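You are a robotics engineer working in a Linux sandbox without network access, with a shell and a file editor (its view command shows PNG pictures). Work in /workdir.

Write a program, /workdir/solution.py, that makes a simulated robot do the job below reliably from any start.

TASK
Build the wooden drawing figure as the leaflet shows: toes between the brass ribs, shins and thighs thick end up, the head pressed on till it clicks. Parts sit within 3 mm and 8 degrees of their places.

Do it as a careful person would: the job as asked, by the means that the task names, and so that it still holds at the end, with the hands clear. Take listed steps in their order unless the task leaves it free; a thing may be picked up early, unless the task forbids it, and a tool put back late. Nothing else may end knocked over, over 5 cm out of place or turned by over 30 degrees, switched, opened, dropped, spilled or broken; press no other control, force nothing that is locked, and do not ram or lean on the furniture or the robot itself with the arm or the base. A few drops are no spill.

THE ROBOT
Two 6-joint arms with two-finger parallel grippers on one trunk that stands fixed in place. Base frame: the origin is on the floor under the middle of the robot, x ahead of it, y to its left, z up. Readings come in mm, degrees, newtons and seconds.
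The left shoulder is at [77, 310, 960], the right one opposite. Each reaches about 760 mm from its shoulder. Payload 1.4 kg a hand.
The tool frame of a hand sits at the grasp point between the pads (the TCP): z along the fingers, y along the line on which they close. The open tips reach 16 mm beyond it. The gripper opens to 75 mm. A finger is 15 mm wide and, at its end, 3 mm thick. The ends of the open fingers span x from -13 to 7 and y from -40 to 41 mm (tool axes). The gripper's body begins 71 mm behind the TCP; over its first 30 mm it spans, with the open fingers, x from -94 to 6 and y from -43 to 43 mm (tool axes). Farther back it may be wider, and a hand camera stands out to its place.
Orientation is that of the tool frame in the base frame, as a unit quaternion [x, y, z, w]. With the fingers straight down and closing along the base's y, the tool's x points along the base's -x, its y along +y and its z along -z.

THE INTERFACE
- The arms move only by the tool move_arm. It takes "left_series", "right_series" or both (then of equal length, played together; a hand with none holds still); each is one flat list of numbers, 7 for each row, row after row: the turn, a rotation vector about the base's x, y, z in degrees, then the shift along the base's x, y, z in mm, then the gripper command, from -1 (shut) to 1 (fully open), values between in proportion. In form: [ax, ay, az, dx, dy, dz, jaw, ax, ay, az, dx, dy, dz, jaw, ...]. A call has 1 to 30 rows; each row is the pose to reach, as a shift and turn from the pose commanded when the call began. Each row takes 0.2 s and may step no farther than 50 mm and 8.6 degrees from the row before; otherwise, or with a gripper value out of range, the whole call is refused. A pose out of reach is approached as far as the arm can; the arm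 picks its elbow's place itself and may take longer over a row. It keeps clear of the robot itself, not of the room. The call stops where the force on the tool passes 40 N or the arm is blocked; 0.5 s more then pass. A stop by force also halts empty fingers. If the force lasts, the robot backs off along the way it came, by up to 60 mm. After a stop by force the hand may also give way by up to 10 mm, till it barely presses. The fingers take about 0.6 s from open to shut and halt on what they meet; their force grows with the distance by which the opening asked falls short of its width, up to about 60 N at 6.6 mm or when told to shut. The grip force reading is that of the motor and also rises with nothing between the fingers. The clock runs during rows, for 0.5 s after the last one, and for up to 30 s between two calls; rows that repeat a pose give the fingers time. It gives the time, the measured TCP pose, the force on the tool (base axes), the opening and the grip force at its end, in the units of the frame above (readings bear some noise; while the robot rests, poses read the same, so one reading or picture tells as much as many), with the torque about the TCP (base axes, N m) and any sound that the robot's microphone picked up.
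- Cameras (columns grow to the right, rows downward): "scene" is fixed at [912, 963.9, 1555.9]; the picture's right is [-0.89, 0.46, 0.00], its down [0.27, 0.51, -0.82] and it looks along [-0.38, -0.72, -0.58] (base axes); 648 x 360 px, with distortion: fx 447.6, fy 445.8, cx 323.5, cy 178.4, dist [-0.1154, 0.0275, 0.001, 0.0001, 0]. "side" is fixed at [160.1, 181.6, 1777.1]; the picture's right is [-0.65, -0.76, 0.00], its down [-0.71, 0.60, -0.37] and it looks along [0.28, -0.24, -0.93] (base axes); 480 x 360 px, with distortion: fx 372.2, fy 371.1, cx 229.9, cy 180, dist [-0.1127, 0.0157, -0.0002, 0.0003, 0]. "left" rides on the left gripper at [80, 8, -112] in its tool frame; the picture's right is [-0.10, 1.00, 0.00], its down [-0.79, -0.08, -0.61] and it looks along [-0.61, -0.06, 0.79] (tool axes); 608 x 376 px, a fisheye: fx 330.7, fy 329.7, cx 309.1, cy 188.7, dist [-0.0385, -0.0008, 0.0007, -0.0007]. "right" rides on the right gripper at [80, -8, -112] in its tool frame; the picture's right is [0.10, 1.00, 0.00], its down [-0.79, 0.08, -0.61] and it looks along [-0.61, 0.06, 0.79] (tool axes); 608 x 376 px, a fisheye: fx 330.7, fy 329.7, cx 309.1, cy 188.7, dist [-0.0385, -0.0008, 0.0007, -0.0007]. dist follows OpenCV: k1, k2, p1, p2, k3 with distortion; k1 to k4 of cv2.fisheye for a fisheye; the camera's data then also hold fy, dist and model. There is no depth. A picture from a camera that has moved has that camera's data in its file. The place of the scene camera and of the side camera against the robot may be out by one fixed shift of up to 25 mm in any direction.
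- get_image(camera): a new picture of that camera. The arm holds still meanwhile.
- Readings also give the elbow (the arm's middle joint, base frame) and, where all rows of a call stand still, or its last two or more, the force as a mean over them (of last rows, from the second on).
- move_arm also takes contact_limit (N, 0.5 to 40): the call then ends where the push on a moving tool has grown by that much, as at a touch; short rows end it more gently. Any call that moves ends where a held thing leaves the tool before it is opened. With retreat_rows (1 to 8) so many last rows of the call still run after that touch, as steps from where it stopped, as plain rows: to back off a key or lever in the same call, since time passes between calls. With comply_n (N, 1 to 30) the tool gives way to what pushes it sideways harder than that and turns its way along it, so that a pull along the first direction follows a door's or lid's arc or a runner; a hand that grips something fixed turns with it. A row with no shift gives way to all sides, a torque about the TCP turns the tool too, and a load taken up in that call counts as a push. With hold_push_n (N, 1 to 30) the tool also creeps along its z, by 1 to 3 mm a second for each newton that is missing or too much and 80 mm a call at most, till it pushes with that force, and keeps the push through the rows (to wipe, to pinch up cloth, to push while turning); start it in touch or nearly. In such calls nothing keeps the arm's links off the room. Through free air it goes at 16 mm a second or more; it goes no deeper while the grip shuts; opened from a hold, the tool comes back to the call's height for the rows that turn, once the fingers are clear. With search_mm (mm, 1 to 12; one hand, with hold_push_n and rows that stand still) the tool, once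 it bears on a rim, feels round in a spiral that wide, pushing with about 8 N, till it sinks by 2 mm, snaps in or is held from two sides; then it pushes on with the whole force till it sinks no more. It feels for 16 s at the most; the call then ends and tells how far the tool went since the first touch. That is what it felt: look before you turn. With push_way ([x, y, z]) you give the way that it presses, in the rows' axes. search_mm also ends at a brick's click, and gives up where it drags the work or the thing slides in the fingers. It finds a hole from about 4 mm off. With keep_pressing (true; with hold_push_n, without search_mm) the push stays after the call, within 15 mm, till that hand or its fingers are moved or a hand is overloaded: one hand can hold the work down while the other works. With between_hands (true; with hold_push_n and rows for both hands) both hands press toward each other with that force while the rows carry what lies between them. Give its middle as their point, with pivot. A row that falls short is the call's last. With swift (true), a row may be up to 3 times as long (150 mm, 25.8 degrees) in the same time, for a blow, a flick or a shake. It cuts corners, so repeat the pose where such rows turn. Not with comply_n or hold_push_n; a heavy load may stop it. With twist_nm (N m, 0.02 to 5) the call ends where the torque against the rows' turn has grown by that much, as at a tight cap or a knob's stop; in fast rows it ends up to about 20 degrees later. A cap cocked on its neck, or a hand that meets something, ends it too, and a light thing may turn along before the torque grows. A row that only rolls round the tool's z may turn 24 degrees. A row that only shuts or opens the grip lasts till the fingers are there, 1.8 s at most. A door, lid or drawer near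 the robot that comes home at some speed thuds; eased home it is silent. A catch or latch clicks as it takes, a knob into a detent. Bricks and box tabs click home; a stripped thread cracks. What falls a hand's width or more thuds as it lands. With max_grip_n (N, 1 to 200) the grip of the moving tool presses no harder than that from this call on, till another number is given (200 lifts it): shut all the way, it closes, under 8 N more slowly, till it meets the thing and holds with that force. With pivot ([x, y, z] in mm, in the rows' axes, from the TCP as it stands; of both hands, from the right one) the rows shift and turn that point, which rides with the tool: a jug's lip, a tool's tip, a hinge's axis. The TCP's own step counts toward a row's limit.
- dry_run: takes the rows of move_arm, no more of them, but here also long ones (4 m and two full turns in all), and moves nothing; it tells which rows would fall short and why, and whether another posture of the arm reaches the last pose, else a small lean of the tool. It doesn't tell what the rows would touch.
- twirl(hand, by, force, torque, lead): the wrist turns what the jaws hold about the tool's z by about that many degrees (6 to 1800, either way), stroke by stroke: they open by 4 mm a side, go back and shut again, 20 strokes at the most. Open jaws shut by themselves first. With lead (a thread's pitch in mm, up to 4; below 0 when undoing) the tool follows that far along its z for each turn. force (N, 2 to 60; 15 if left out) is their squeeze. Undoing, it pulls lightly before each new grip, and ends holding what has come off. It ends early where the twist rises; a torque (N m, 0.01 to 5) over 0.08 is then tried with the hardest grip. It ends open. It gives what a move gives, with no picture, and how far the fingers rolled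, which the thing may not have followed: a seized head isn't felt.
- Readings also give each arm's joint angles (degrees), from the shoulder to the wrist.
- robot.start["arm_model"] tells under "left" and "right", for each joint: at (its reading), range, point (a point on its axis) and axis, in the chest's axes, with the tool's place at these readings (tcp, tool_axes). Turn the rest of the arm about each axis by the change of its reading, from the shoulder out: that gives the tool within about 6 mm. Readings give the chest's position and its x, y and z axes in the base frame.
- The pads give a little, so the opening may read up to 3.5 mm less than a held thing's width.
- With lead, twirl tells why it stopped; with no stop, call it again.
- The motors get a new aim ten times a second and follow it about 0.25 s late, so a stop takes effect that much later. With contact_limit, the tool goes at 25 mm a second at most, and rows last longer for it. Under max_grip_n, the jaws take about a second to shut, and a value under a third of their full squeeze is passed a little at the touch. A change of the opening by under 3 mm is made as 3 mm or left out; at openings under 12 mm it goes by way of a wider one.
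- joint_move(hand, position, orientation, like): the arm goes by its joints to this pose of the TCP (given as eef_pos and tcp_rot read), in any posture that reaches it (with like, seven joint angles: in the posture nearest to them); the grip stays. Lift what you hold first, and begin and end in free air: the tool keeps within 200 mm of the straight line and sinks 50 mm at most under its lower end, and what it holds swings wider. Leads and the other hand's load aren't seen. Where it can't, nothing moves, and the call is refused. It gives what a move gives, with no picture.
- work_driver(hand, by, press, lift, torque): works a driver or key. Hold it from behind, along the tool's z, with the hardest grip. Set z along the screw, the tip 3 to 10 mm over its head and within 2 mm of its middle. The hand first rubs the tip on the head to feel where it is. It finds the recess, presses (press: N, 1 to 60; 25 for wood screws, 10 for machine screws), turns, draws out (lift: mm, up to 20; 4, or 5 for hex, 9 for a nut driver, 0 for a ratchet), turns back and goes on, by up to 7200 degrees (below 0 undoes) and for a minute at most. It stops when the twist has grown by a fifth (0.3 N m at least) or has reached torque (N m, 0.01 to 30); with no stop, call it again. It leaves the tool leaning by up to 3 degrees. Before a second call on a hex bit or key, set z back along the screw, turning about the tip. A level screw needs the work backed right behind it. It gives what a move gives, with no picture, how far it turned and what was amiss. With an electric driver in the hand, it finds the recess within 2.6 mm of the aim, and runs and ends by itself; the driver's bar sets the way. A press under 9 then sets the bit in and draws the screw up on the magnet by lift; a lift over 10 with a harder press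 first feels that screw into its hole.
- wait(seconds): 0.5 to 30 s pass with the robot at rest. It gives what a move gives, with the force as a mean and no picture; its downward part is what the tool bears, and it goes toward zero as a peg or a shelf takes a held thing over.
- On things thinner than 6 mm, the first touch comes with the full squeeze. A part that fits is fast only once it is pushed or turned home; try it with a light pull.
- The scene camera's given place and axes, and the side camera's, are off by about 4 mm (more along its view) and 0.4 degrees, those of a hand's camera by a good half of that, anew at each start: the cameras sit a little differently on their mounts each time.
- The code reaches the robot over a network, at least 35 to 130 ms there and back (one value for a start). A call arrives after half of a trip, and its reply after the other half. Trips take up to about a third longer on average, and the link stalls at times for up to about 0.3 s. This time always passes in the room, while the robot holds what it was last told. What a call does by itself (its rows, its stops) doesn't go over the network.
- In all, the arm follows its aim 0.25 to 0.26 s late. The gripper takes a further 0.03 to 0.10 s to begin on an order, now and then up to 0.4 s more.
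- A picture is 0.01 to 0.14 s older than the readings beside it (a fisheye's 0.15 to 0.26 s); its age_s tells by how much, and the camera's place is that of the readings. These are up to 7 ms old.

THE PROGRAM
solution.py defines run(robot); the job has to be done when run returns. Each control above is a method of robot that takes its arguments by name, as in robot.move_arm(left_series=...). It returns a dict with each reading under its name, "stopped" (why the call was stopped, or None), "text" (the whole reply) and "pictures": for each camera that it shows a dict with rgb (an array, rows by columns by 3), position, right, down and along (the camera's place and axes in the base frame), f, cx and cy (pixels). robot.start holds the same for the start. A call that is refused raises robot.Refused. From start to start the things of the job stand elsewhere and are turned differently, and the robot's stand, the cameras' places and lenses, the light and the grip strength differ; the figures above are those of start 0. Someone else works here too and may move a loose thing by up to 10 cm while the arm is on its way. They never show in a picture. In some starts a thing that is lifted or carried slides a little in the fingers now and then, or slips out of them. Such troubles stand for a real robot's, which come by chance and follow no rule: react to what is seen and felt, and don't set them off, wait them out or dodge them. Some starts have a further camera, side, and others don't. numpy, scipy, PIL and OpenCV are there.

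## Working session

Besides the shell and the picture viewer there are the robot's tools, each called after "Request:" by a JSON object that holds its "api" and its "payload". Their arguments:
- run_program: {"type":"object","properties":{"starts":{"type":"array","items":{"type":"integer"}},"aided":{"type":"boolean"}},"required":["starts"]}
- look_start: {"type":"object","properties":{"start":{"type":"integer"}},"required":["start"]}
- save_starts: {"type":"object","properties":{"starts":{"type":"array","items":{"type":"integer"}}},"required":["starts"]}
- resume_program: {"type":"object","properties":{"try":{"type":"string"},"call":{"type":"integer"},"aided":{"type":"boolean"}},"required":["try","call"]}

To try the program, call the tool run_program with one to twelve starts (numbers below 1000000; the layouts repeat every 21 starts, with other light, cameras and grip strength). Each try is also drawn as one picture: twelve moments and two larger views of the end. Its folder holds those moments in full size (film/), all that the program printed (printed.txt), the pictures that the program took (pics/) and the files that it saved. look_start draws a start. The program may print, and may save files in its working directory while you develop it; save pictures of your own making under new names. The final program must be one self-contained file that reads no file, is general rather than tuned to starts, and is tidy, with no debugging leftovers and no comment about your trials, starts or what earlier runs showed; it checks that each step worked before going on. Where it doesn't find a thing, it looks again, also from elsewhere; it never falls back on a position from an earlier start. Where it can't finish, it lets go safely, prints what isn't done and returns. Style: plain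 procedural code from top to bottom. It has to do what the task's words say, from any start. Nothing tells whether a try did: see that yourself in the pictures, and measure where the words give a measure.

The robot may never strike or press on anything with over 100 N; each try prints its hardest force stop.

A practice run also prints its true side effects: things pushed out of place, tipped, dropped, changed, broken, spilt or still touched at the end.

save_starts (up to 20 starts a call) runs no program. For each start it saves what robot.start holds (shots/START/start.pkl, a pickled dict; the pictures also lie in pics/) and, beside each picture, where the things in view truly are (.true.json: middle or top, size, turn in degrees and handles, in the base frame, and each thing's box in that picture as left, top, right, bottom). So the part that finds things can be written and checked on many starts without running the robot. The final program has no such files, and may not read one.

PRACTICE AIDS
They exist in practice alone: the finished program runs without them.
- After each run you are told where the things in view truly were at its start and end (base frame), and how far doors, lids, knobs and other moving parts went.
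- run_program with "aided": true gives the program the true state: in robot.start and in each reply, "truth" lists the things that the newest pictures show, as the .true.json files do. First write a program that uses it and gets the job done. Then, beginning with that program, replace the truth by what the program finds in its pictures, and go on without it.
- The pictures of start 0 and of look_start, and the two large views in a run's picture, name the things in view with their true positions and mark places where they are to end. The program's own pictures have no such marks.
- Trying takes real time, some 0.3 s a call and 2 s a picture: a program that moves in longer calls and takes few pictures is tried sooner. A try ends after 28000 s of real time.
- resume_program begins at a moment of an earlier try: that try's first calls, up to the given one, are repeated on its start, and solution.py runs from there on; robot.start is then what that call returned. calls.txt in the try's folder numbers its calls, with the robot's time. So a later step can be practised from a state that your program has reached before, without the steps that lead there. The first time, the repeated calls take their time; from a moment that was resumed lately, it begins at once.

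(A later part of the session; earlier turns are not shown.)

```bash
cd /workdir; cat src/f_find.py src/c_survey.py
```

```text
# ---------------------------------------------------------------- finding everything on the table

def table_grid(step):
    return np.dstack(np.meshgrid(np.arange(170, 1000, step), np.arange(-850, 851, step), indexing="ij")).astype(float)


def mosaic(views, step, height, picture):
    """A map of the table: the mean over the views of picture(view, the cells' pixels), near views counting more."""
    grid, total, weights = table_grid(step), 0, 0.1
    points = np.dstack([grid, np.broadcast_to(height, grid.shape[:2])])
    for view in views:
        local = np.float32(carry(inv(view.T), points))
        pixels = through_lens(view, local)
        weight = (cv2.erode(sample(view.free, pixels), np.ones((3, 3))) * (300 / norm(local)) ** 2)[..., None]
        total, weights = total + weight * np.atleast_3d(picture(view, pixels)), weights + weight
    return np.float32(total / weights)


def flat_edges(views, step, height):
    return mosaic(views, step, height, lambda view, pixels: edge_field(sample(view.tones, pixels)))


def peaks(heights, apart, count):
    """Row and column of a map's highest peaks."""
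    found = np.argwhere(heights == ndimage.maximum_filter(heights, apart))
    return found[np.argsort(-heights[tuple(found.T)])[:count]]


def footprints(kind, edges, height, yaws):
    """Poses on the table in which a big thing's lowest edges best fit the table's map of edges (4 mm a cell)."""
    form, scores = FORMS[kind], []
    low = (form.points[:, 2] == 0) & (np.abs(form.points[:, :2] / form.corners[:, :2].max(0)) > 0.7).any(1)
    reach = int(form.radius / 4) + 3
    for T in spin("z", yaws):
        kernel, along = np.zeros((2 * reach + 1,) * 2, complex), carry(T, form.along[low]) @ (1, 1j, 0)
        np.add.at(kernel, tuple(np.round(carry(T, form.points[low])[:, :2].T / 4).astype(int) + reach), np.conj(along) ** 2 / np.abs(along))
        scores.append(blurred(cv2.filter2D(edges[..., 0], -1, kernel.real) + cv2.filter2D(edges[..., 1], -1, kernel.imag), 1))
    best = tuple(peaks(np.max(scores, 0), 7, 100).T)
    return pose(np.c_[table_grid(4)[best], np.full(len(best[0]), height)]) @ spin("z", yaws[np.argmax(scores, 0)[best]])


def find_pair(kind, poses, views):
    """The two things of a kind, from poses near which they may stand."""
    views, found = without(views, []), []
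    for _ in range(2):
        item = thing(kind, search(kind, poses, views, 5, (0.4, 0.4, 1.5), keep=2))
        fit([[item]], views, doubt=(10, 10, 10, 1.5, 1.5, 5), drift=3, spreads=(5, 3, 2, 1.5, 1))
        poses = poses[norm(poses[:, :2, 3] - item.T[:2, 3]) > 1.3 * item.form.radius]
        found.append(item)
    return found


def level(arms, views):
    """Finds the mats and moves each shoulder so that its camera sees them level and in the same places. Gives the mats."""
    height = max(np.arange(660, 830, 5), key=lambda z: (flat_edges(views, 10, z) ** 2).sum())
    mats = find_pair("mat", footprints("mat", flat_edges(views, 4, height), height - 8, np.arange(0, 180, 3))[:15], views)
    around = pose(lattice(np.arange(-40, 41, 8), np.arange(-32, 33, 8), np.arange(-16, 17, 8)))
    for first in (True, False):
        mats = [thing("mat", pose((*mat.T[:2, 3], mats[0].T[2, 3])) @ spin("z", heading_of(mat.T))) for mat in mats]
        for arm in arms:
            own = [view for view in views if view.arm is arm]
            seen = [thing("mat", search("mat", around @ mat.T, without(own, []), 3, (0.4, 0.4, 1)) if first else mat.T) for mat in mats]
            fit([[mat] for mat in seen] if first else [seen], own, doubt=(10, 10, 10, 1, 1, 1), spreads=(4, 3, 2, 1.5, 1, 1))
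            here, there = [np.vstack([carry(mat.T, mat.form.corners) for mat in pair]) for pair in (seen, mats)]
            turn = Rotation.align_vectors(there - there.mean(0), here - here.mean(0))[0].as_rotvec(degrees=True)
            change = turned_about(here.mean(0), turn, there.mean(0) - here.mean(0))
            arm.base = change @ arm.base
            for view in own:
                view.T, view.hand = change @ view.T, change @ view.hand
        fit([[mat] for mat in mats], views, doubt=(10, 10, 0.1, 0.01, 0.01, 1), spreads=(6, 4, 3, 2, 1.5, 1, 1))
    return mats


def find_leaflets(world, views):
    poses = footprints("leaflet", flat_edges(views, 4, world.table), world.table, np.arange(-45, 46, 3))
    poses = poses[poses[:, 0, 3] > min(mat.T[0, 3] for mat in world.mats) + 100]
    return find_pair("leaflet", np.vstack([poses, poses @ spin("z", 180)]), views)


def find_stand(world, views):
    """Finds the stand; what is on it goes along. It counts as moved only where it clearly fits better."""
    views, poses = without(views, []), footprints("stand", flat_edges(views, 4, world.table + 12), world.table, np.zeros(1))[:6]
    poses = (poses[:, None] @ spin("z", np.arange(0, 180, 6))).reshape(-1, 4, 4)
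    stand, group = thing("stand", search("stand", poses, views, 3, (0.3, 0.3, 4))), [world.stand] + [item for item in world.built + world.loose if item.seat]
    fit([[stand]], views, doubt=(5, 5, 5, 0.5, 0.5, 5), drift=0.7)
    changes = stand.T @ spin("z", np.arange(0, 360, 3 if world.built else 180)) @ inv(world.stand.T)
    scores = evidence("ribs", changes @ world.stand.T, views, 0.8) + sum(evidence(item.kind, changes @ item.T, views, 0.8) for item in group[1:])
    moved = [thing(item.kind, changes[scores.argmax()] @ item.T) for item in group]
    fit([moved], views, doubt=(3, 3, 3, 0.5, 0.5, 3), drift=0.7)
    if agreement(moved, views, []) > 1.15 * agreement(group, views, []):
        for item, found in zip(group, moved):
            item.T = found.T


def surface(world, places):
    """The height of the table, the mat or the stand's plate under each place."""
    points = np.insert(places[..., :2], 2, world.table + 4, -1)
    on_mat = np.any([distance_to(mat.form, carry(inv(mat.T), points)) < 0 for mat in world.mats], 0)
    return world.table + np.where(norm((points - world.stand.T[:3, 3])[..., :2]) < 63, 17.5, 9 * on_mat)


def standing_out(world, views):
    """A map, 2 mm a cell, of where something small differs from its surroundings."""
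    def contrast(view, pixels):
        return sample(np.clip(norm(view.tones - tones(cv2.medianBlur(view.rgb, 51))) / 0.25 - 0.2, 0, 1), pixels)

    grid = table_grid(2)
    marks, out = mosaic(views, 2, surface(world, grid) + 6, contrast)[..., 0], norm(grid - world.stand.T[:2, 3])
    for leaflet in world.leaflets:
        marks[distance_to(leaflet.form, (grid - leaflet.T[:2, 3]) @ leaflet.T[:2, :3] * (1, 1, 0) + UP) < 3] = 0
    return marks * ((out > 68) | (out < 58) & (world.setbacks > 0))


def disc(cells):
    return cv2.getStructuringElement(cv2.MORPH_ELLIPSE, (cells, cells))


def blobs(world, size):
    marks = cv2.morphologyEx(world.marks, cv2.MORPH_OPEN, disc(7))
    spots = table_grid(2)[tuple(peaks(blurred(marks, size / 2) - 0.6 * blurred(marks, 1.5 * size) - (marks < 0.2), 7, 300).T)]
    spots = spots[spots[:, 0] < max(leaflet.T[0, 3] for leaflet in world.leaflets)][:50]
    return np.c_[spots, surface(world, spots)]


def best_views(views, point, count):
    """The views that show a point largest."""
    ranked = sorted(views, key=lambda view: norm(view.T[:3, 3] - point))
    return [view for view in ranked if sample(view.free, project(view, point + 10 * np.eye(3))).all()][:count]


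@cache
def lying(kind):
    """Poses of a part with its lowest point at the height 0 and its middle above the origin."""
    form = FORMS[kind]
    yaws = np.arange(0, 360, 6 if kind == "arm" else 18)
    turns = np.vstack([spin("z", yaws if any(tilt) or kind not in ROUND else [0]) @ pose(turn=tilt) for tilt in RESTS[kind]])
    return pose(np.c_[-carry(turns, form.middle)[:, :2], -carry(turns, form.corners)[..., 2].min(1)]) @ turns


def overlap(a, b):
    """How deep two things seem to be in each other."""
    return -min(distance_to(p.form, carry(inv(p.T) @ q.T, np.vstack([q.form.cloud, q.form.middle]))).min() for p, q in ((a, b), (b, a)))


def lowest(item):
    return carry(item.T, item.form.corners)[:, 2].min()


def resting(world, kind, place, steps):
    """Poses in which a part may rest at these steps from a place, grouped by how it is turned."""
    levels = np.unique(surface(world, place[:2] + lattice((-12, 12), (-12, 12))))
    places = lattice(place[0] + steps, place[1] + steps, levels)
    return pose(places) @ lying(kind)[:, None]


def find_parts(world, views, kinds, known):
    """Tries each kind of part at each blob and where such a part was before, and keeps the best fits that don't overlap."""
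    views, candidates, found = without(views, world.mats + known), [], []
    for kind in sorted(set(kinds)):
        size, reach, step = (10, 15, 5) if kind == "arm" else (10, 12, 6) if kind in BASES else (10, 5, 5) if kind == "foot" else (5, 3, 3)
        steps = np.arange(-reach, reach + 1, step)
        before = [item for item in world.loose if item.kind == kind] + (world.fixed if kind in RACKS else [])
        spots = [(item.T[:3, 3], item.T @ spin("z", [[0], [180]])) for item in before] + [(spot, resting(world, kind, spot, steps)) for spot in blobs(world, size)]
        spots = [(poses, near, 3 + sum(view.f[0] / norm(view.T[:3, 3] - spot) for view in near)) for spot, poses in spots if len(near := best_views(views, spot, 8)) > 3]
        rough = [evidence(kind, poses.reshape(-1, 4, 4), near[:5], 2).max() / scale for poses, near, scale in spots]
        for k in np.argsort(rough)[::-1][:6 + 5 * kinds.count(kind)]:
            poses, near, scale = spots[k]
            item = thing(kind, search(kind, poses, near, 2, 2 if kind in RACKS else 9, keep=6))
            if world.table - 5 < lowest(item) < max(surface(world, middle(item)), world.table + 9) + 5:
                doubts = sum(other.kind == kind and norm(middle(other) - middle(item)) < 12 for other in world.refuted)
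                candidates.append((evidence(kind, item.T[None], near, 0.8)[0] / scale * 0.5 ** doubts, item))
    for score, item in sorted(candidates, key=lambda entry: -entry[0]):
        item.score = score
        if score > 0 and all(overlap(item, other) < 2.5 for other in found + known):
            found.append(item)
    return found


def take_stock(world, views):
    """Finds the stand, the rack and the parts that are still on the table."""
    find_stand(world, views[len(views) // 2:])
    world.marks, stuck = standing_out(world, views), [item for item in world.loose if item.seat]
    placed, known = [item.kind for item in world.built + stuck + in_hands(world)], world.leaflets + [world.stand] + world.built + stuck
    kinds = [kind for kind in set(KIT) for _ in range(KIT.count(kind) - placed.count(kind))]
    found = find_parts(world, views, [kind for kind in kinds if kind != "arm"] + list(RACKS[:kinds.count("arm") + 1]), known)
    racks = [item for item in found if item.kind in RACKS][:1]
    world.fixed = [thing("holder", rack.T) for rack in racks] or world.fixed
    arms = [thing("arm", rack.T @ T) for rack in racks for T in ON_RACK[:RACKS.index(rack.kind)]]
    found = arms + found + find_parts(world, views, ["arm"] * (kinds.count("arm") - len(arms)), known + world.fixed + arms)
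    world.loose = stuck + [item for kind in sorted(set(kinds)) for item in [item for item in found if item.kind == kind][:kinds.count(kind)]]


# ---------------------------------------------------------------- the hand's shape, pictures and self-calibration

def finger(side):
    stations = [box(xs, (0, side * thick), [z]) for z, xs, thick in [(16, (-4.5, 6), 2.3), (0, (-18, 6.3), 5.3), (-25, (-37, 6), 13), (-60, (-89, 8.5), 26)]]
    return shape([np.vstack(stations[:3]), np.vstack(stations[2:])], step=3, crisp=False)


FINGERS = {side: finger(side) for side in (-1, 1)}
PALM = shape([box((-100, 9), (-48, 48), (-90, -58)), lathe((-190, 32), (-90, 32), at=(-44, 0, 0), sides=8)], step=6)
CAMERA = shape([box((-12, 12), (-12, 12), (-23, 1)), np.vstack([box((-6, 6), [0], (-18, -4)), box((-14, 14), [70], (36, 50))])], step=5)  # in its own frame
FINGER_RIM = np.array([(-34.9, 0, -28.7), (-22.7, 0, -8.7), (-11.4, 0, 7.3), (-3.7, 0, 14.8), (4.7, 0.3, 16),
                       (5.7, 2.6, 17), (5.7, 5.3, 3.3), (5.7, 7.2, -8.7), (5.7, 13.5, -24.7)])


def hand_solids(T, opening):
    across = np.multiply.outer(opening, (0, 0.5, 0))
    return [(FINGERS[side], T @ pose(side * across)) for side in (-1, 1)] + [(PALM, T @ pose(0 * across))]


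def photograph(arm):
    take_readings(arm, arm.robot.wait(seconds=0.5))
    picture = arm.robot.get_image(camera=arm.name)["pictures"][arm.name]
    T = tool(arm.nominal, arm.read)
    T[:3, :3] = Rotation.from_matrix(np.transpose([picture[k] for k in ("right", "down", "along")])).as_matrix() @ camera_mount(arm.side)[:3, :3].T
    shades = tones(picture["rgb"])
    view = SimpleNamespace(arm=arm, read=joints_for(arm.nominal, T), slack=-PLAY * arm.way, width=arm.width, rgb=picture["rgb"], tones=shades, edges=edge_field(shades),
                           fields={}, known=[], other_hand=[], f=np.array([picture["f"], picture["fy"]]), centre=np.array([picture["cx"], picture["cy"]]), dist=picture["dist"])
    place_view(view)
    view.free = open_pixels(view)
    return view


def place_view(view, jitter=0):
    view.joints = view.read + bend(view.arm, view.read) + view.slack + jitter
    view.hand = tool(view.arm, view.joints)
    view.T = view.hand @ view.arm.mount


def open_pixels(view):
    """The mask of the pixels that the camera's own hand leaves free."""
    height, width = view.rgb.shape[:2]
    pixels = np.stack(np.meshgrid(np.arange(1.5, width, 4), np.arange(1.5, height, 4)), -1)
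    far = carry(view.arm.mount, 400 * bearings(view, pixels).reshape(-1, 3))
    hidden = (norm(pixels - view.centre) > 325).ravel()
    for form, T in hand_solids(np.eye(4), view.width):
        hidden |= hidden_by(form, carry(inv(T), far), carry(inv(T), view.arm.mount[:3, 3]), 3)
    return cv2.resize(np.uint8(~hidden).reshape(pixels.shape[:2]), (width, height), interpolation=cv2.INTER_NEAREST)


def find_mount(arm, views):
    """Shifts the camera on the hand till the fingers' outline lies where its pictures show it."""
    lens = SimpleNamespace(T=arm.mount, f=views[0].f, centre=views[0].centre, dist=views[0].dist)
    rim = np.vstack([np.linspace(a, b, 7)[1:-1] for a, b in zip(FINGER_RIM, FINGER_RIM[1:])]) + (0, views[0].width / 2, 0)
    rim, along = [np.vstack([v, v * (1, -1, 1)]) for v in (rim, np.repeat(unit(np.diff(FINGER_RIM, axis=0)), 5, 0))]
    normals = unit((project(lens, rim + along) - project(lens, rim))[:, ::-1] * (1, -1))
    shifts = lattice(*[np.arange(-12, 12.1, 0.75)] * 3)
    field = blurred(np.mean([view.edges for view in views], 0), 1.5)
    shift = shifts[np.argmax([edge_match(field, project(lens, rim + some), normals).sum(1) for some in np.split(shifts[:, None], 33)])]
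    for spread in (2, 1.5, 1, 1):
        offsets, weights = np.median([nearest_edges(view, project(lens, rim + shift), normals, spread) for view in views], 0)
        rates = pixel_rates(lens, rim + shift, normals)
        shift = shift + np.linalg.solve(rates.T * weights @ rates, rates.T * weights @ offsets)
    arm.mount = pose(-shift) @ arm.mount


def matches(a, b):
    likeness = a.marks @ b.marks.T
    i, j = np.arange(len(likeness)), likeness.argmax(1)
    second, best = np.sqrt(2.00001 - 2 * np.partition(likeness, -2, axis=1)[:, -2:]).T
    across = unit(np.cross(b.T[:3, 3] - a.T[:3, 3], a.rays @ a.T[:3, :3].T))
    good = (likeness.argmax(0)[j] == i) & (best < 0.8 * second) & (np.abs((across * (b.rays[j] @ b.T[:3, :3].T)).sum(1)) < 0.2)
    i, j = i[good], j[good]
    agreed = cv2.findEssentialMat(a.rays[i, :2] / a.rays[i, 2:], b.rays[j, :2] / b.rays[j, 2:], np.eye(3), cv2.RANSAC, 0.99, 0.004)[1] if len(i) > 15 else None
    return np.c_[i, j][agreed.ravel() > 0] if agreed is not None and agreed.sum() >= 15 else np.zeros((0, 2), int)


def landmarks(views):
    """Features seen in three views or more. For each sighting: the view, the landmark and the ray."""
    for view in views:
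        spots, marks = cv2.SIFT_create(contrastThreshold=0.015).detectAndCompute(cv2.cvtColor(view.rgb, cv2.COLOR_RGB2GRAY), view.free)
        view.marks, view.rays = np.sqrt(marks / marks.sum(1, keepdims=True)), bearings(view, np.array([spot.pt for spot in spots]) - 0.25)
    first = np.cumsum([0] + [len(view.rays) for view in views])
    pairs = np.vstack([matches(a, b) + first[[m, n]] for m, a in enumerate(views) for n, b in enumerate(views[:m]) if a.T[:3, 2] @ b.T[:3, 2] > 0.5])
    track = sparse.csgraph.connected_components(sparse.coo_matrix((np.ones(len(pairs)), pairs.T), shape=(first[-1],) * 2), directed=False)[1]
    seen_in = np.repeat(np.arange(len(views)), np.diff(first))
    count = np.bincount(track)
    good = ((count >= 3) & (count == np.bincount(np.unique(np.c_[track, seen_in], axis=0)[:, 0])))[track]
    return seen_in[good], np.unique(track[good], return_inverse=True)[1], np.vstack([view.rays for view in views])[good]


def blocks(values, columns):
    return sparse.bsr_matrix((values, columns, np.arange(len(values) + 1))).tocsr()


def summed(values, groups):
    total = np.zeros((groups.max() + 1,) + values.shape[1:])
    np.add.at(total, groups, values)
    return total


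def calibrate(arms, views):
    """Bundle adjustment of the joints' offsets and flex, the cameras' aim and the shoulders' places. Gives the error left, in pixels."""
    for arm in arms:
        find_mount(arm, [view for view in views if view.arm is arm])
    for view in views:
        view.free = open_pixels(view)
    seen_in, mark, rays = landmarks(views)
    fixings = [(arm.base, arm.mount) for arm in arms]
    spread = np.r_[np.tile(np.r_[1, 1, 3, 3, 3, 3, 0.3 * FLEX + 1e-4, 0.25, 0.25, 0.25, 8, 8, 8], 2), np.full(6 * len(views), 0.05)]
    x, places = np.zeros(len(spread)), None
    for turn in range(20):
        for arm, (base, mount), own in zip(arms, fixings, x[:36].reshape(2, 18)):
            arm.offsets, arm.flex, arm.mount, arm.base = own[:6], FLEX + own[6:12], pose(turn=own[12:15]) @ mount, pose(own[15:]) @ base
        rates = np.zeros((len(views), 6, len(x)))
        for k, view in enumerate(views):
            place_view(view, x[36 + 6 * k:42 + 6 * k])
            twists, axes = levers(links(view.arm, view.joints), view.T[:3, 3]), view.hand[:3, :3].T
            swings = np.c_[np.cross(axes, view.T[:3, 3] - view.hand[:3, 3]) * np.pi / 180, axes]
            own = 18 * (view.arm is arms[1])
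            rates[k, :, own:own + 18] = np.vstack([twists, twists * loads(view.arm, view.read)[:, None], swings, np.eye(3, 6)]).T
            rates[k, :, 36 + 6 * k:42 + 6 * k] = twists.T
        rates = rates.reshape(-1, len(x))
        cameras = np.array([view.T for view in views])[seen_in]
        eyes, seen = cameras[:, :3, 3], (cameras[:, :3, :3] @ rays[..., None])[..., 0]
        if places is None:
            across = 1.0001 * np.eye(3) - seen[:, :, None] * seen[:, None]
            places = np.linalg.solve(summed(across, mark), summed(across @ (eyes + 1000 * seen)[..., None], mark))[..., 0]
        way, far = unit(places[mark] - eyes), norm(places[mark] - eyes)
        errors = norm(way - seen) * views[0].f[0]
        weights = 800 / np.hypot(1, errors / max(0.7, 25 * 0.65 ** turn))
        by_place = (np.eye(3) - way[:, :, None] * way[:, None]) * (weights / far)[:, None, None]
        by_camera = np.concatenate([-by_place, np.cross(np.eye(3), seen[:, None]) * np.radians(weights)[:, None, None]], 2)
        A, B, misfit = blocks(by_place, mark), blocks(by_camera, seen_in), ((way - seen) * weights[:, None]).ravel()
        slack = blocks(np.linalg.inv(summed(by_place @ by_place + np.eye(3) * 10 / far[:, None, None] ** 2, mark)), np.arange(len(places)))
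        B.resize(A.shape[0], len(rates))
        shared = B.T @ A @ slack
        normal = rates.T @ (B.T @ B - shared @ (A.T @ B)).toarray() @ rates + np.diag(spread ** -2)
        change = -np.linalg.solve(normal, rates.T @ (B.T @ misfit - shared @ (A.T @ misfit)) + x / spread ** 2)
        x = x + change
        places = places - (slack @ (A.T @ (misfit + B @ (rates @ change)))).reshape(-1, 3)
    return np.median(errors)


HOME = np.array([50, 0, 100, 70, 0, 0.0])
SURVEY = np.array([(34, 6, 104, 54, 34, 61), (-5, 9, 98, 52, 13, 12), (-21, 13, 101, 37, 42, 52), (-33, 9, 109, 14, 8, 9),
                   (-32, -34, 130, 63, -2, -23), (-26, -16, 121, 64, 1, -24), (-25, 11, 102, 66, -24, 101), (-35, 44, 40, 74, 11, 49),
                   (-24, 48, 37, 79, -1, 7), (-17, 43, 39, 82, 10, 50), (19, 44, 40, 83, -2, 66), (26, 36, 53, 76, 6, 101),
                   (63, 9, 97, 79, 34, 83), (60, 8, 96, 78, 16, 62)])


def for_side(arm, q):
    """A posture of the left arm, mirrored for the right one."""
    return q * np.array([arm.side, 1, 1, 1, arm.side, arm.side])


def survey(arms):
    """Pictures of the whole table from well above it, with both hands."""
    views = []
    for arm in arms:
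        follow(arm, [for_side(arm, HOME)])
    for arm in arms:
        for q in SURVEY:
            follow(arm, [for_side(arm, q)])
            views.append(photograph(arm))
        follow(arm, [for_side(arm, HOME)])
    return views
```

```bash
cd /workdir; cat dev/tap.py dev/tr.sh dev/vs.py dev/rep.py dev/all.sh dev/plan1.py dev/ed.py; ls runs | tail -30
```

```text
import pickle as _pickle, time as _time, traceback as _tb, os as _os
np.set_printoptions(precision=1, suppress=True, linewidth=200)
class _TooLong(Exception): pass
class _Tap:
    def __init__(s, r):
        s.r = r; s.start = r.start; s.Refused = r.Refused; s.log = [('start', {}, s.slim(r.start))]
    def slim(s, r):
        return {**r, 'pictures': {c: {k: v for k, v in p.items() if k != 'rgb'} for c, p in r.get('pictures', {}).items()}}
    def __getattr__(s, name):
        def call(**k):
            if len(s.log) > 2600: raise _TooLong()
            try: r = getattr(s.r, name)(**k)
            except s.Refused as e:
                s.log.append((name, k, str(e))); raise
            s.log.append((name, k, s.slim(r)))
            if name != 'get_image':
                odd = [l for l in r['text'].split('\n') if any(w in l.lower() for w in ('sound', 'heard', 'click', 'thud', 'short by', 'stopped', 'left the'))]
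                if r['stopped'] or odd: _say('   !!', r['stopped'], ' / '.join(odd)[:200])
            return r
        return call
_OUT = open('trace.txt', 'w'); _CPU = {}
def _say(*a): print('%4d' % len(TAP.log), *a, file=_OUT, flush=True)
def _crop(v, items, others, X, half, size=200):
    z = unit(X - v.T[:3, 3]); x = unit(np.cross(z, UP)); y = np.cross(z, x); g = np.linspace(-half, half, size)
    im = cv2.remap(np.ascontiguousarray(v.rgb[..., ::-1]), project(v, X + g[None, :, None] * x + g[:, None, None] * y).astype(np.float32), None, cv2.INTER_CUBIC)
    for it in items:
        D = outline_of([it], v, others)[0] - v.T[:3, 3]; D = D / (D @ z)[:, None] * norm(X - v.T[:3, 3])
        for a, b in zip(D @ x, D @ y):
            if abs(a) < half and abs(b) < half: cv2.circle(im, (int(round((a / half + 1) / 2 * (size - 1) * 4)), int(round((b / half + 1) / 2 * (size - 1) * 4))), 2, (255, 0, 255), -1, cv2.LINE_AA, 2)
    return im
def _wrap(name, after=None, before=None):
    f = globals()[name]
    def g(*a, **k):
        if before: before(*a, **k)
        t = _time.process_time()
        try: r = f(*a, **k)
        finally: _CPU[name] = _CPU.get(name, 0) + _time.process_time() - t
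        if after: after(r, *a, **k)
        return r
    globals()[name] = g
def _pitch(T): return np.degrees(np.arccos(np.clip(-T[2, 2], -1, 1))) * (1 if T[2, 0] < 0 else -1)
_agreement = agreement
def _conf(r, group, views, others):
    import sys
    fr = sys._getframe(2); who = fr.f_code.co_name; world = fr.f_locals['world']; item = group[0]
    _say(f'  {who} {item.kind} conf {r:.2f}', item.T[:3, 3], 'tilt %.1f hd %.1f' % (angle(item.T[:3, 2], UP), heading_of(item.T)), [round(100 * _agreement(group, [v], others)) for v in views], fr.f_locals['scores'].round() if 'scores' in fr.f_locals else '')
    held = [a.held for a in world.arms if a.held]
    if who != 'fit_figure' or r < 0.35:
        its = group + ([b for b in [world.stand] + world.built if b.kind in ('stand', 'pelvis', 'chest') and b is not item] if who in ('fit_hold', 'check_seat') else [])
        X = middle(item) - (8 * UP if held else 0)
        cv2.imwrite('v%04d_%s_%s.jpg' % (len(TAP.log), who, item.kind), np.hstack([_crop(v, its, others, X, max(item.form.radius * 1.1, 14) + (14 if held else 4)) for v in views]), [1, 92])
def _slim(world):
    import copy
    memo = {id(a.robot): None for a in world.arms}
    for f in list(FORMS.values()) + list(FINGERS.values()) + [PALM, CAMERA]: memo[id(f)] = None
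    for a in world.arms: memo[id(a.reply)] = None
    memo[id(world.marks)] = world.marks.astype(np.float16)
    for st in STEPS:
        for k, se in enumerate(st): memo[id(se)] = (next(n for n, x in enumerate(STEPS) if x is st), k)
    for it in world.loose + world.built + world.refuted + [a.held for a in world.arms if a.held]: memo[id(getattr(it, 'views', 0))] = None
    return copy.deepcopy(world, memo)
def _adv(world, seats, *a):
    _say('== advance', seats[0].kind, len(seats)); _pickle.dump(_slim(world), open('w%04d.pkl' % (len(TAP.log) - 1), 'wb'))
_wrap('agreement', _conf)
_RAW = []
def _case(world, item, seat, views):
    _pickle.dump((_slim(world), [(n, k) for n, st in enumerate(STEPS) for k, se in enumerate(st) if se is seat][0], [{k: x for k, x in vars(v).items() if k in ('rgb', 'T', 'hand', 'width', 'f', 'centre', 'dist', 'free')} for v in views]), open('h%04d_%s.pkl' % (len(TAP.log), item.kind), 'wb'))
_wrap('fit_hold', before=_case)
_wrap('advance', before=_adv)
_wrap('take', before=lambda w, p: _say(f' take {p.item.kind} {p.arm.name} pitch {_pitch(p.start):.0f}>{_pitch(p.end):.0f} w {p.grip.width} stop {p.stop:.0f} cost {p.cost:.1f}', 'seat' if p.seat else 'REST', p.end[:3, 3]),
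      after=lambda r, w, p: _say('  width %.1f' % p.arm.width))
_wrap('glide', lambda r, arm, *P, **k: _say('   glide to z %.1f miss' % P[-1][2, 3], r))
def _si(world, p): world._old = p.item.in_hand
_wrap('sight_in', before=_si, after=lambda r, w, p: _say('  in hand', carry(p.item.in_hand, p.item.form.middle) - carry(w._old, p.item.form.middle), turn_of(p.item.in_hand @ inv(w._old)), 'off', r[1] - p.seat.lift * UP, turn_of(p.item.T @ inv(r[0] @ p.item.in_hand))))
_wrap('check_seat', lambda r, w, it: _say('  SEAT', it.kind))
_wrap('recover', before=lambda w: _say('== recover'))
_wrap('take_stock', lambda r, w, v: _say('  STOCK', len(v), w.stand.T[:3, 3], round(heading_of(w.stand.T)), [(i.kind, *middle(i)[:2].round().astype(int).tolist(), round(getattr(i, 'score', 0))) for i in w.loose]))
_wrap('set_down', before=lambda w, p: _say(' set_down', p.arm.name, p.end[:3, 3]))
_wrap('press_on', before=lambda w, p: _say(f' press {p.arm.name} pitch {_pitch(p.end):.0f}'))
_wrap('thread', before=lambda w, p: _say(f' thread {p.item.kind} {p.arm.name} pitch {_pitch(p.end):.0f} stop {p.stop:.0f}'))
_print = print
def print(*a, **k):
    _print(*a, **k)
    if not k: _say('** PRINT', *a)
for _n in ('route', 'look', 'fit', 'search', 'plan_move', 'first_look', 'photograph'): _wrap(_n)
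_run = run
def run(robot):
    global TAP
    TAP = _Tap(robot); t = _time.time()
    try: _run(TAP)
    except Exception: _say(_tb.format_exc()); print(_tb.format_exc()[-300:])
    import resource; _say('mem', resource.getrusage(resource.RUSAGE_SELF).ru_maxrss // 1024)
    _pickle.dump(TAP.log, open('log.pkl', 'wb')); _say('real %.0f cpu %.0f' % (_time.time() - t, _time.process_time()), {k: round(v) for k, v in _CPU.items()})
def _load(robot, path):
    global WORLD
    WORLD = w = _pickle.load(open(path, 'rb'))
    for it in w.mats + w.leaflets + w.fixed + [w.stand] + w.built + w.loose + [a.held for a in w.arms if a.held]: it.form = FORMS[it.kind]
    for it in w.built + w.loose: it.seat = it.seat and STEPS[it.seat[0]][it.seat[1]]
    w.marks = np.float32(w.marks)
    for it in w.refuted: it.form = FORMS[it.kind]
    for a in w.arms: a.robot = robot; a.reply = robot.start
    return w
# tr.sh run first last [g] : compact trace; g shows the glides
f=$(ls -d /workdir/runs/$1)/trace.txt
grep -v '^ *\(File\|try:\|~\|\^\)' $f | awk -v a=${2:-0} -v b=${3:-99999} '{n=$1+0; if ($1 ~ /^[0-9]+$/) k=n; if (k>=a && k<=b) print}' | sed -e 's/np.float64//; s/array//g; s/  */ /g; s/\[ /[/g; s/ *\]/]/g' | cut -c1-165 | awk -v g=$4 '/glide to z/{sub(/^ */,""); if(g)s=s" | "int($5)" "$7" "$8" "$9; next} {if(s)print "    "s; s=""; print} END{if(s)print s}'
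import sys,glob,cv2,os
sys.path.insert(0,'/workdir/dev')
from mont import mont
d=glob.glob('/workdir/runs/'+sys.argv[1])[0]; fs=sorted(f for p in sys.argv[2:] for f in glob.glob(d+'/v'+p+'*.jpg'))
mont([cv2.imread(f) for f in fs],2 if len(fs)>1 else 1,'/tmp/v.png',[os.path.basename(f)[1:-4] for f in fs])
import sys,pickle,os,glob,json,time,importlib
import numpy as np, cv2
os.chdir('/workdir'); sys.path[:0]=['/workdir','/workdir/dev']
np.set_printoptions(precision=2,suppress=True,linewidth=200)
from mont import mont
from tab import truth
def build(files=None):
    import types
    src=''.join(open(f).read() for f in (files or sorted(glob.glob('src/*.py'))))
    path=f'/tmp/m{os.getpid()}.py'; open(path,'w').write(src); m=types.ModuleType('m'); sys.modules['m']=m; exec(compile(src,path,'exec'),m.__dict__); return m
class Done(BaseException): pass
class Replay:
    class Refused(Exception): pass
    def __init__(s,run):
        s.dir=glob.glob(f'runs/{run}')[0]; s.log=pickle.load(open(s.dir+'/log.pkl','rb')); s.start=s.log[0][2]; s.i=0
        s.pics=sorted([f for f in glob.glob(s.dir+'/pics/*.png') if not os.path.basename(f).startswith('000')],key=lambda f:int(os.path.basename(f).split('_')[0])); s.np=0
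    def __getattr__(s,name):
        if name.startswith('__'): raise AttributeError
        def call(**k):
            s.i+=1
            if s.i>=len(s.log) or s.log[s.i][0]!=name: raise Done(f'{s.i} {name}')
            r=s.log[s.i][2]
            if isinstance(r,str): raise s.Refused(r)
            if name=='get_image':
                c=k['camera']; f=s.pics[s.np]; s.np+=1
                if c not in f: raise Done(f'{s.i} camera')
                r={**r,'pictures':{c:{**r['pictures'][c],'rgb':np.ascontiguousarray(cv2.imread(f)[...,::-1])}}}
            return r
        return call
def overlay(m,v,items,X,half,size=300):
    z=m.unit(X-v.T[:3,3]); x=m.unit(np.cross(z,m.UP)); y=np.cross(z,x); g=np.linspace(-half,half,size)
    im=cv2.remap(np.ascontiguousarray(v.rgb[...,::-1]),m.project(v,X+g[None,:,None]*x+g[:,None,None]*y).astype(np.float32),None,cv2.INTER_CUBIC)
    for form,T in items:
        P=m.outline(form,T,v)[0]; rim=np.ones(len(P)); D=P-v.T[:3,3]; D=D/(D@z)[:,None]*m.norm(X-v.T[:3,3])
        for a,b,r in zip(D@x,D@y,rim):
            if abs(a)<half and abs(b)<half: cv2.circle(im,(int(round((a/half+1)/2*(size-1)*4)),int(round((b/half+1)/2*(size-1)*4))),3,(255,0,255) if r else (255,255,0),-1,cv2.LINE_AA,2)
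    return im
def top(m,v,z=730,res=1.,box=(200,900,-650,720)):
    X,Y=np.meshgrid(np.arange(box[1],box[0],-res),np.arange(box[3],box[2],-res),indexing='ij'); uv=m.project(v,np.dstack([X,Y,np.full_like(X,z)])).astype(np.float32)
    return cv2.remap(np.ascontiguousarray(v.rgb[...,::-1]),uv,None,cv2.INTER_LINEAR),cv2.remap(m.open_pixels(v),uv,None,cv2.INTER_NEAREST)
def load(m,s):
    arms,views,P=pickle.load(open(f'dev/cal{s}.pkl','rb'))
    for v in views: v.tones=m.tones(v.rgb); v.edges=m.edge_field(v.tones); v.free=m.open_pixels(v); v.fields={}; v.known=[]; v.other_hand=[]; v.arm.view=v
    return arms,views,P
KIND={'figure stand':'stand','large waist ball':'waist','small joint ball':'ball','wooden arm':'arm','wooden chest':'chest','wooden foot':'foot','wooden pelvis':'pelvis','wooden shin':'shin','wooden thigh':'thigh'}
def true_things(m,s):
    out=[]
    for t in truth(s):
        k=KIND[t['name']]; f=m.FORMS[k]; T=m.pose(t['centre'])@m.spin('z',t['yaw'])@m.pose(-(f.corners.min(0)+f.corners.max(0))/2); it=m.thing(k,T); it.tilt=t['tilt']; it.c=np.array(t['centre']); it.yaw=t['yaw']; out.append(it)
    return out

def draw(m,v,items,k=1):
    im=cv2.resize(np.ascontiguousarray(v.rgb[...,::-1]),None,fx=k,fy=k,interpolation=cv2.INTER_CUBIC)
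    for it in items:
        for p in m.outline_of([it],v,[])[1]: cv2.circle(im,tuple(int(round(c*4)) for c in (p+.5)*k-.5),2,(255,0,255),-1,cv2.LINE_AA,2)
    return np.ascontiguousarray(im[::-1,::-1])
def box_middle(m,it): return m.carry(it.T,(it.form.corners.min(0)+it.form.corners.max(0))/2)
def loaddet(m,s):
    arms,views,w,C=pickle.load(open(f'dev/det{s}.pkl','rb'))
    for v in views: v.tones=m.tones(v.rgb); v.edges=m.edge_field(v.tones); v.fields={}; v.known=[]; v.other_hand=[]; v.arm.view=v
    for it in C+w.mats+w.leaflets+[w.stand]: it.form=m.FORMS[it.kind]; it.margin=0.3
    TT=[x for x in true_things(m,s)]
    A=[(x.c[:2],box_middle(m,it)[:2]) for it in C for x in TT if x.kind==it.kind and x.kind in('thigh','shin','chest','pelvis','waist') and it.score>15 and m.norm((box_middle(m,it)-x.c)[:2])<40]
    M=cv2.estimateAffinePartial2D(*map(np.array,zip(*A)))[0]
    for x in TT:
        c=np.r_[M@np.r_[x.c[:2],1],x.c[2]-730+w.table]; x.T=m.turned_about(x.c,(0,0,np.degrees(np.arctan2(M[1,0],M[0,0]))),c-x.c)@x.T; x.c0=x.c; x.c=c
    return arms,views,w,C,TT
def offline_world(m,s):
    arms,views,w,C,TT=loaddet(m,s); w.arms=arms; w.built=[]; w.loose=[]; w.fixed=[]; w.vacated=[]; w.marks=pickle.load(open(f"dev/marks{s}.pkl","rb"))
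    for k in sorted(set(m.KIT)-{'arm'}): w.loose+=[c for c in C if c.kind==k][:m.KIT.count(k)]
    rack=[c for c in C if c.kind=='rack'][0]; w.fixed=[m.thing('holder',rack.T)]; w.loose+=[m.thing('arm',rack.T@T) for T in m.ON_RACK]
    for it in w.loose:
        x=min(TT,key=lambda x:m.norm(x.c-box_middle(m,it)))
        if x.kind==it.kind and x.tilt in(0,180): it.T=x.T; it.T[2,3]=m.surface(w,it.T[:2,3]) if it.kind!='foot' else it.T[2,3]
        elif it.kind!='arm':
            P=m.carry(it.T,it.form.corners); it.T=m.raised(it.T,(m.surface(w,P)-P[:,2]).max())
    for a in arms: a.read=m.for_side(a,m.HOME); a.held=None
    return w,views

def snapshot(m,run,n):
    d=glob.glob(f'runs/{run}')[0]; w=pickle.load(open(f'{d}/w{n:04d}.pkl','rb'))
    for it in w.mats + w.leaflets + w.fixed + [w.stand] + w.built + w.loose + w.refuted + [a.held for a in w.arms if a.held]: it.form = m.FORMS[it.kind]
    for it in w.built + w.loose: it.seat = it.seat and m.STEPS[it.seat[0]][it.seat[1]]
    w.marks = np.float32(w.marks); return w
def views_between(m,run,w,a,b):
    R=Replay(run); out=[]; k=0
    for i,(name,kw,r) in enumerate(R.log):
        if name=='get_image':
            if a<=i<=b:
                arm=w.arms[kw['camera']=='right']; arm.robot=R; keep=(arm.read,arm.width); R.i,R.np=i-2,k; out.append(m.photograph(arm)); out[-1].call=i; arm.read,arm.width=keep
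            k+=1
    return out
export OMP_NUM_THREADS=1 OPENBLAS_NUM_THREADS=1
python3 $1 0 1 2 3 4 5 6 7 ${2:+11 15} > /tmp/c1.txt 2>&1 & python3 $1 8 9 10 12 13 18 19 20 ${2:+16} > /tmp/c2.txt 2>&1; wait; cat /tmp/c1.txt /tmp/c2.txt
from rep import *
m=build()
def pitch(T): return np.degrees(np.arccos(np.clip(-T[2,2],-1,1)))*(1 if T[2,0]<0 else -1)
def show(kind,p,d,t): return f' {kind}'+(f'{"+"*d}:{p.arm.name[0]} {pitch(p.start):.0f}'+(f'>{pitch(p.end):.0f}' if abs(pitch(p.end)-pitch(p.start))>5 else '')+(f' f{p.stop:.0f}' if p.stop else '')+(f' c{p.cost:.0f}' if p.cost>3 else '')+(f' w{p.grip.width:.0f}' if kind in('foot','pelvis','chest','arm') else '') if p else ':FAIL')+(f' t{time.time()-t:.0f}' if time.time()-t>8 else '')+' |'
for s in map(int,sys.argv[1:]):
    w,views=offline_world(m,s); line=''; t0=time.time(); w.setbacks=0; w.dice=np.random.default_rng(0)
    for it in w.loose: it.rise=m.RISE; it.lay=None
    while left:=m.open_seats(w):
        kind=left[0].kind
        if kind=='pelvis':
            for step in m.STEPS[6:8]+m.STEPS[9:]:
                it=next(x for x in w.loose if x.kind==step[0].kind); later=m.foreseen(w,step); t=time.time()
                for _ in range(3):
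                    if m.plan_move(later,it,step[0],0): break
                    for d in (1,2):
                        if p:=m.plan_move(w,it,step[0],d,later): break
                    line+=' AHEAD'+show(it.kind,p,d,t)
                    if not p: break
                    it.T=p.end@m.inv(p.grip.T)
        its=[x for x in w.loose if x.kind==kind]; t=time.time()
        for d in range(3):
            for it in its:
                P=[(p,seat) for seat in left if (p:=m.plan_move(w,it,seat,d))]
                if P: break
            if P: break
        p,seat=min(P,key=lambda e:e[0].cost) if P else (None,left[0])
        if not p: pickle.dump((w.loose,w.built,w.vacated,it),open(f'/tmp/fail{s}{kind}.pkl','wb'))
        if not p or d or p.cost>4.5 or time.time()-t>12 or kind=='foot': line+=show(kind,p,d,t)
        w.loose=[x for x in w.loose if x is not it]; w.vacated.append(it.T[:3,3]); w.built.append(m.thing(kind,m.seat_pose(w,seat))); w.built[-1].seat=seat
    print(s,line,'%.0fs'%(time.time()-t0),flush=True)
def sub(f,a,b,n=1):
    f='/workdir/src/'+f if '/' not in f else f
    s=open(f).read(); assert s.count(a)>=1,(f,a); open(f,'w').write(s.replace(a,b) if n==0 else s.replace(a,b,n))
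def between(f,a,b,new):
    f='/workdir/src/'+f if '/' not in f else f
    s=open(f).read(); i=s.index(a); j=s.index(b,i+1) if b else len(s); open(f,'w').write(s[:i]+new+s[j:])
018_start3
019_start3
019_start7
020_start3
021_start2
021_start3
021_start5
021_start6
022_start5
023_start5
024_start5
025_start0
026_start0
027_start5
028_start0
028_start11
028_start14
028_start2
028_start5
028_start7
029_start0
029_start2
029_start5
029_start7
030_start11
030_start15
030_start16
030_start5
030_start7
tmp
```

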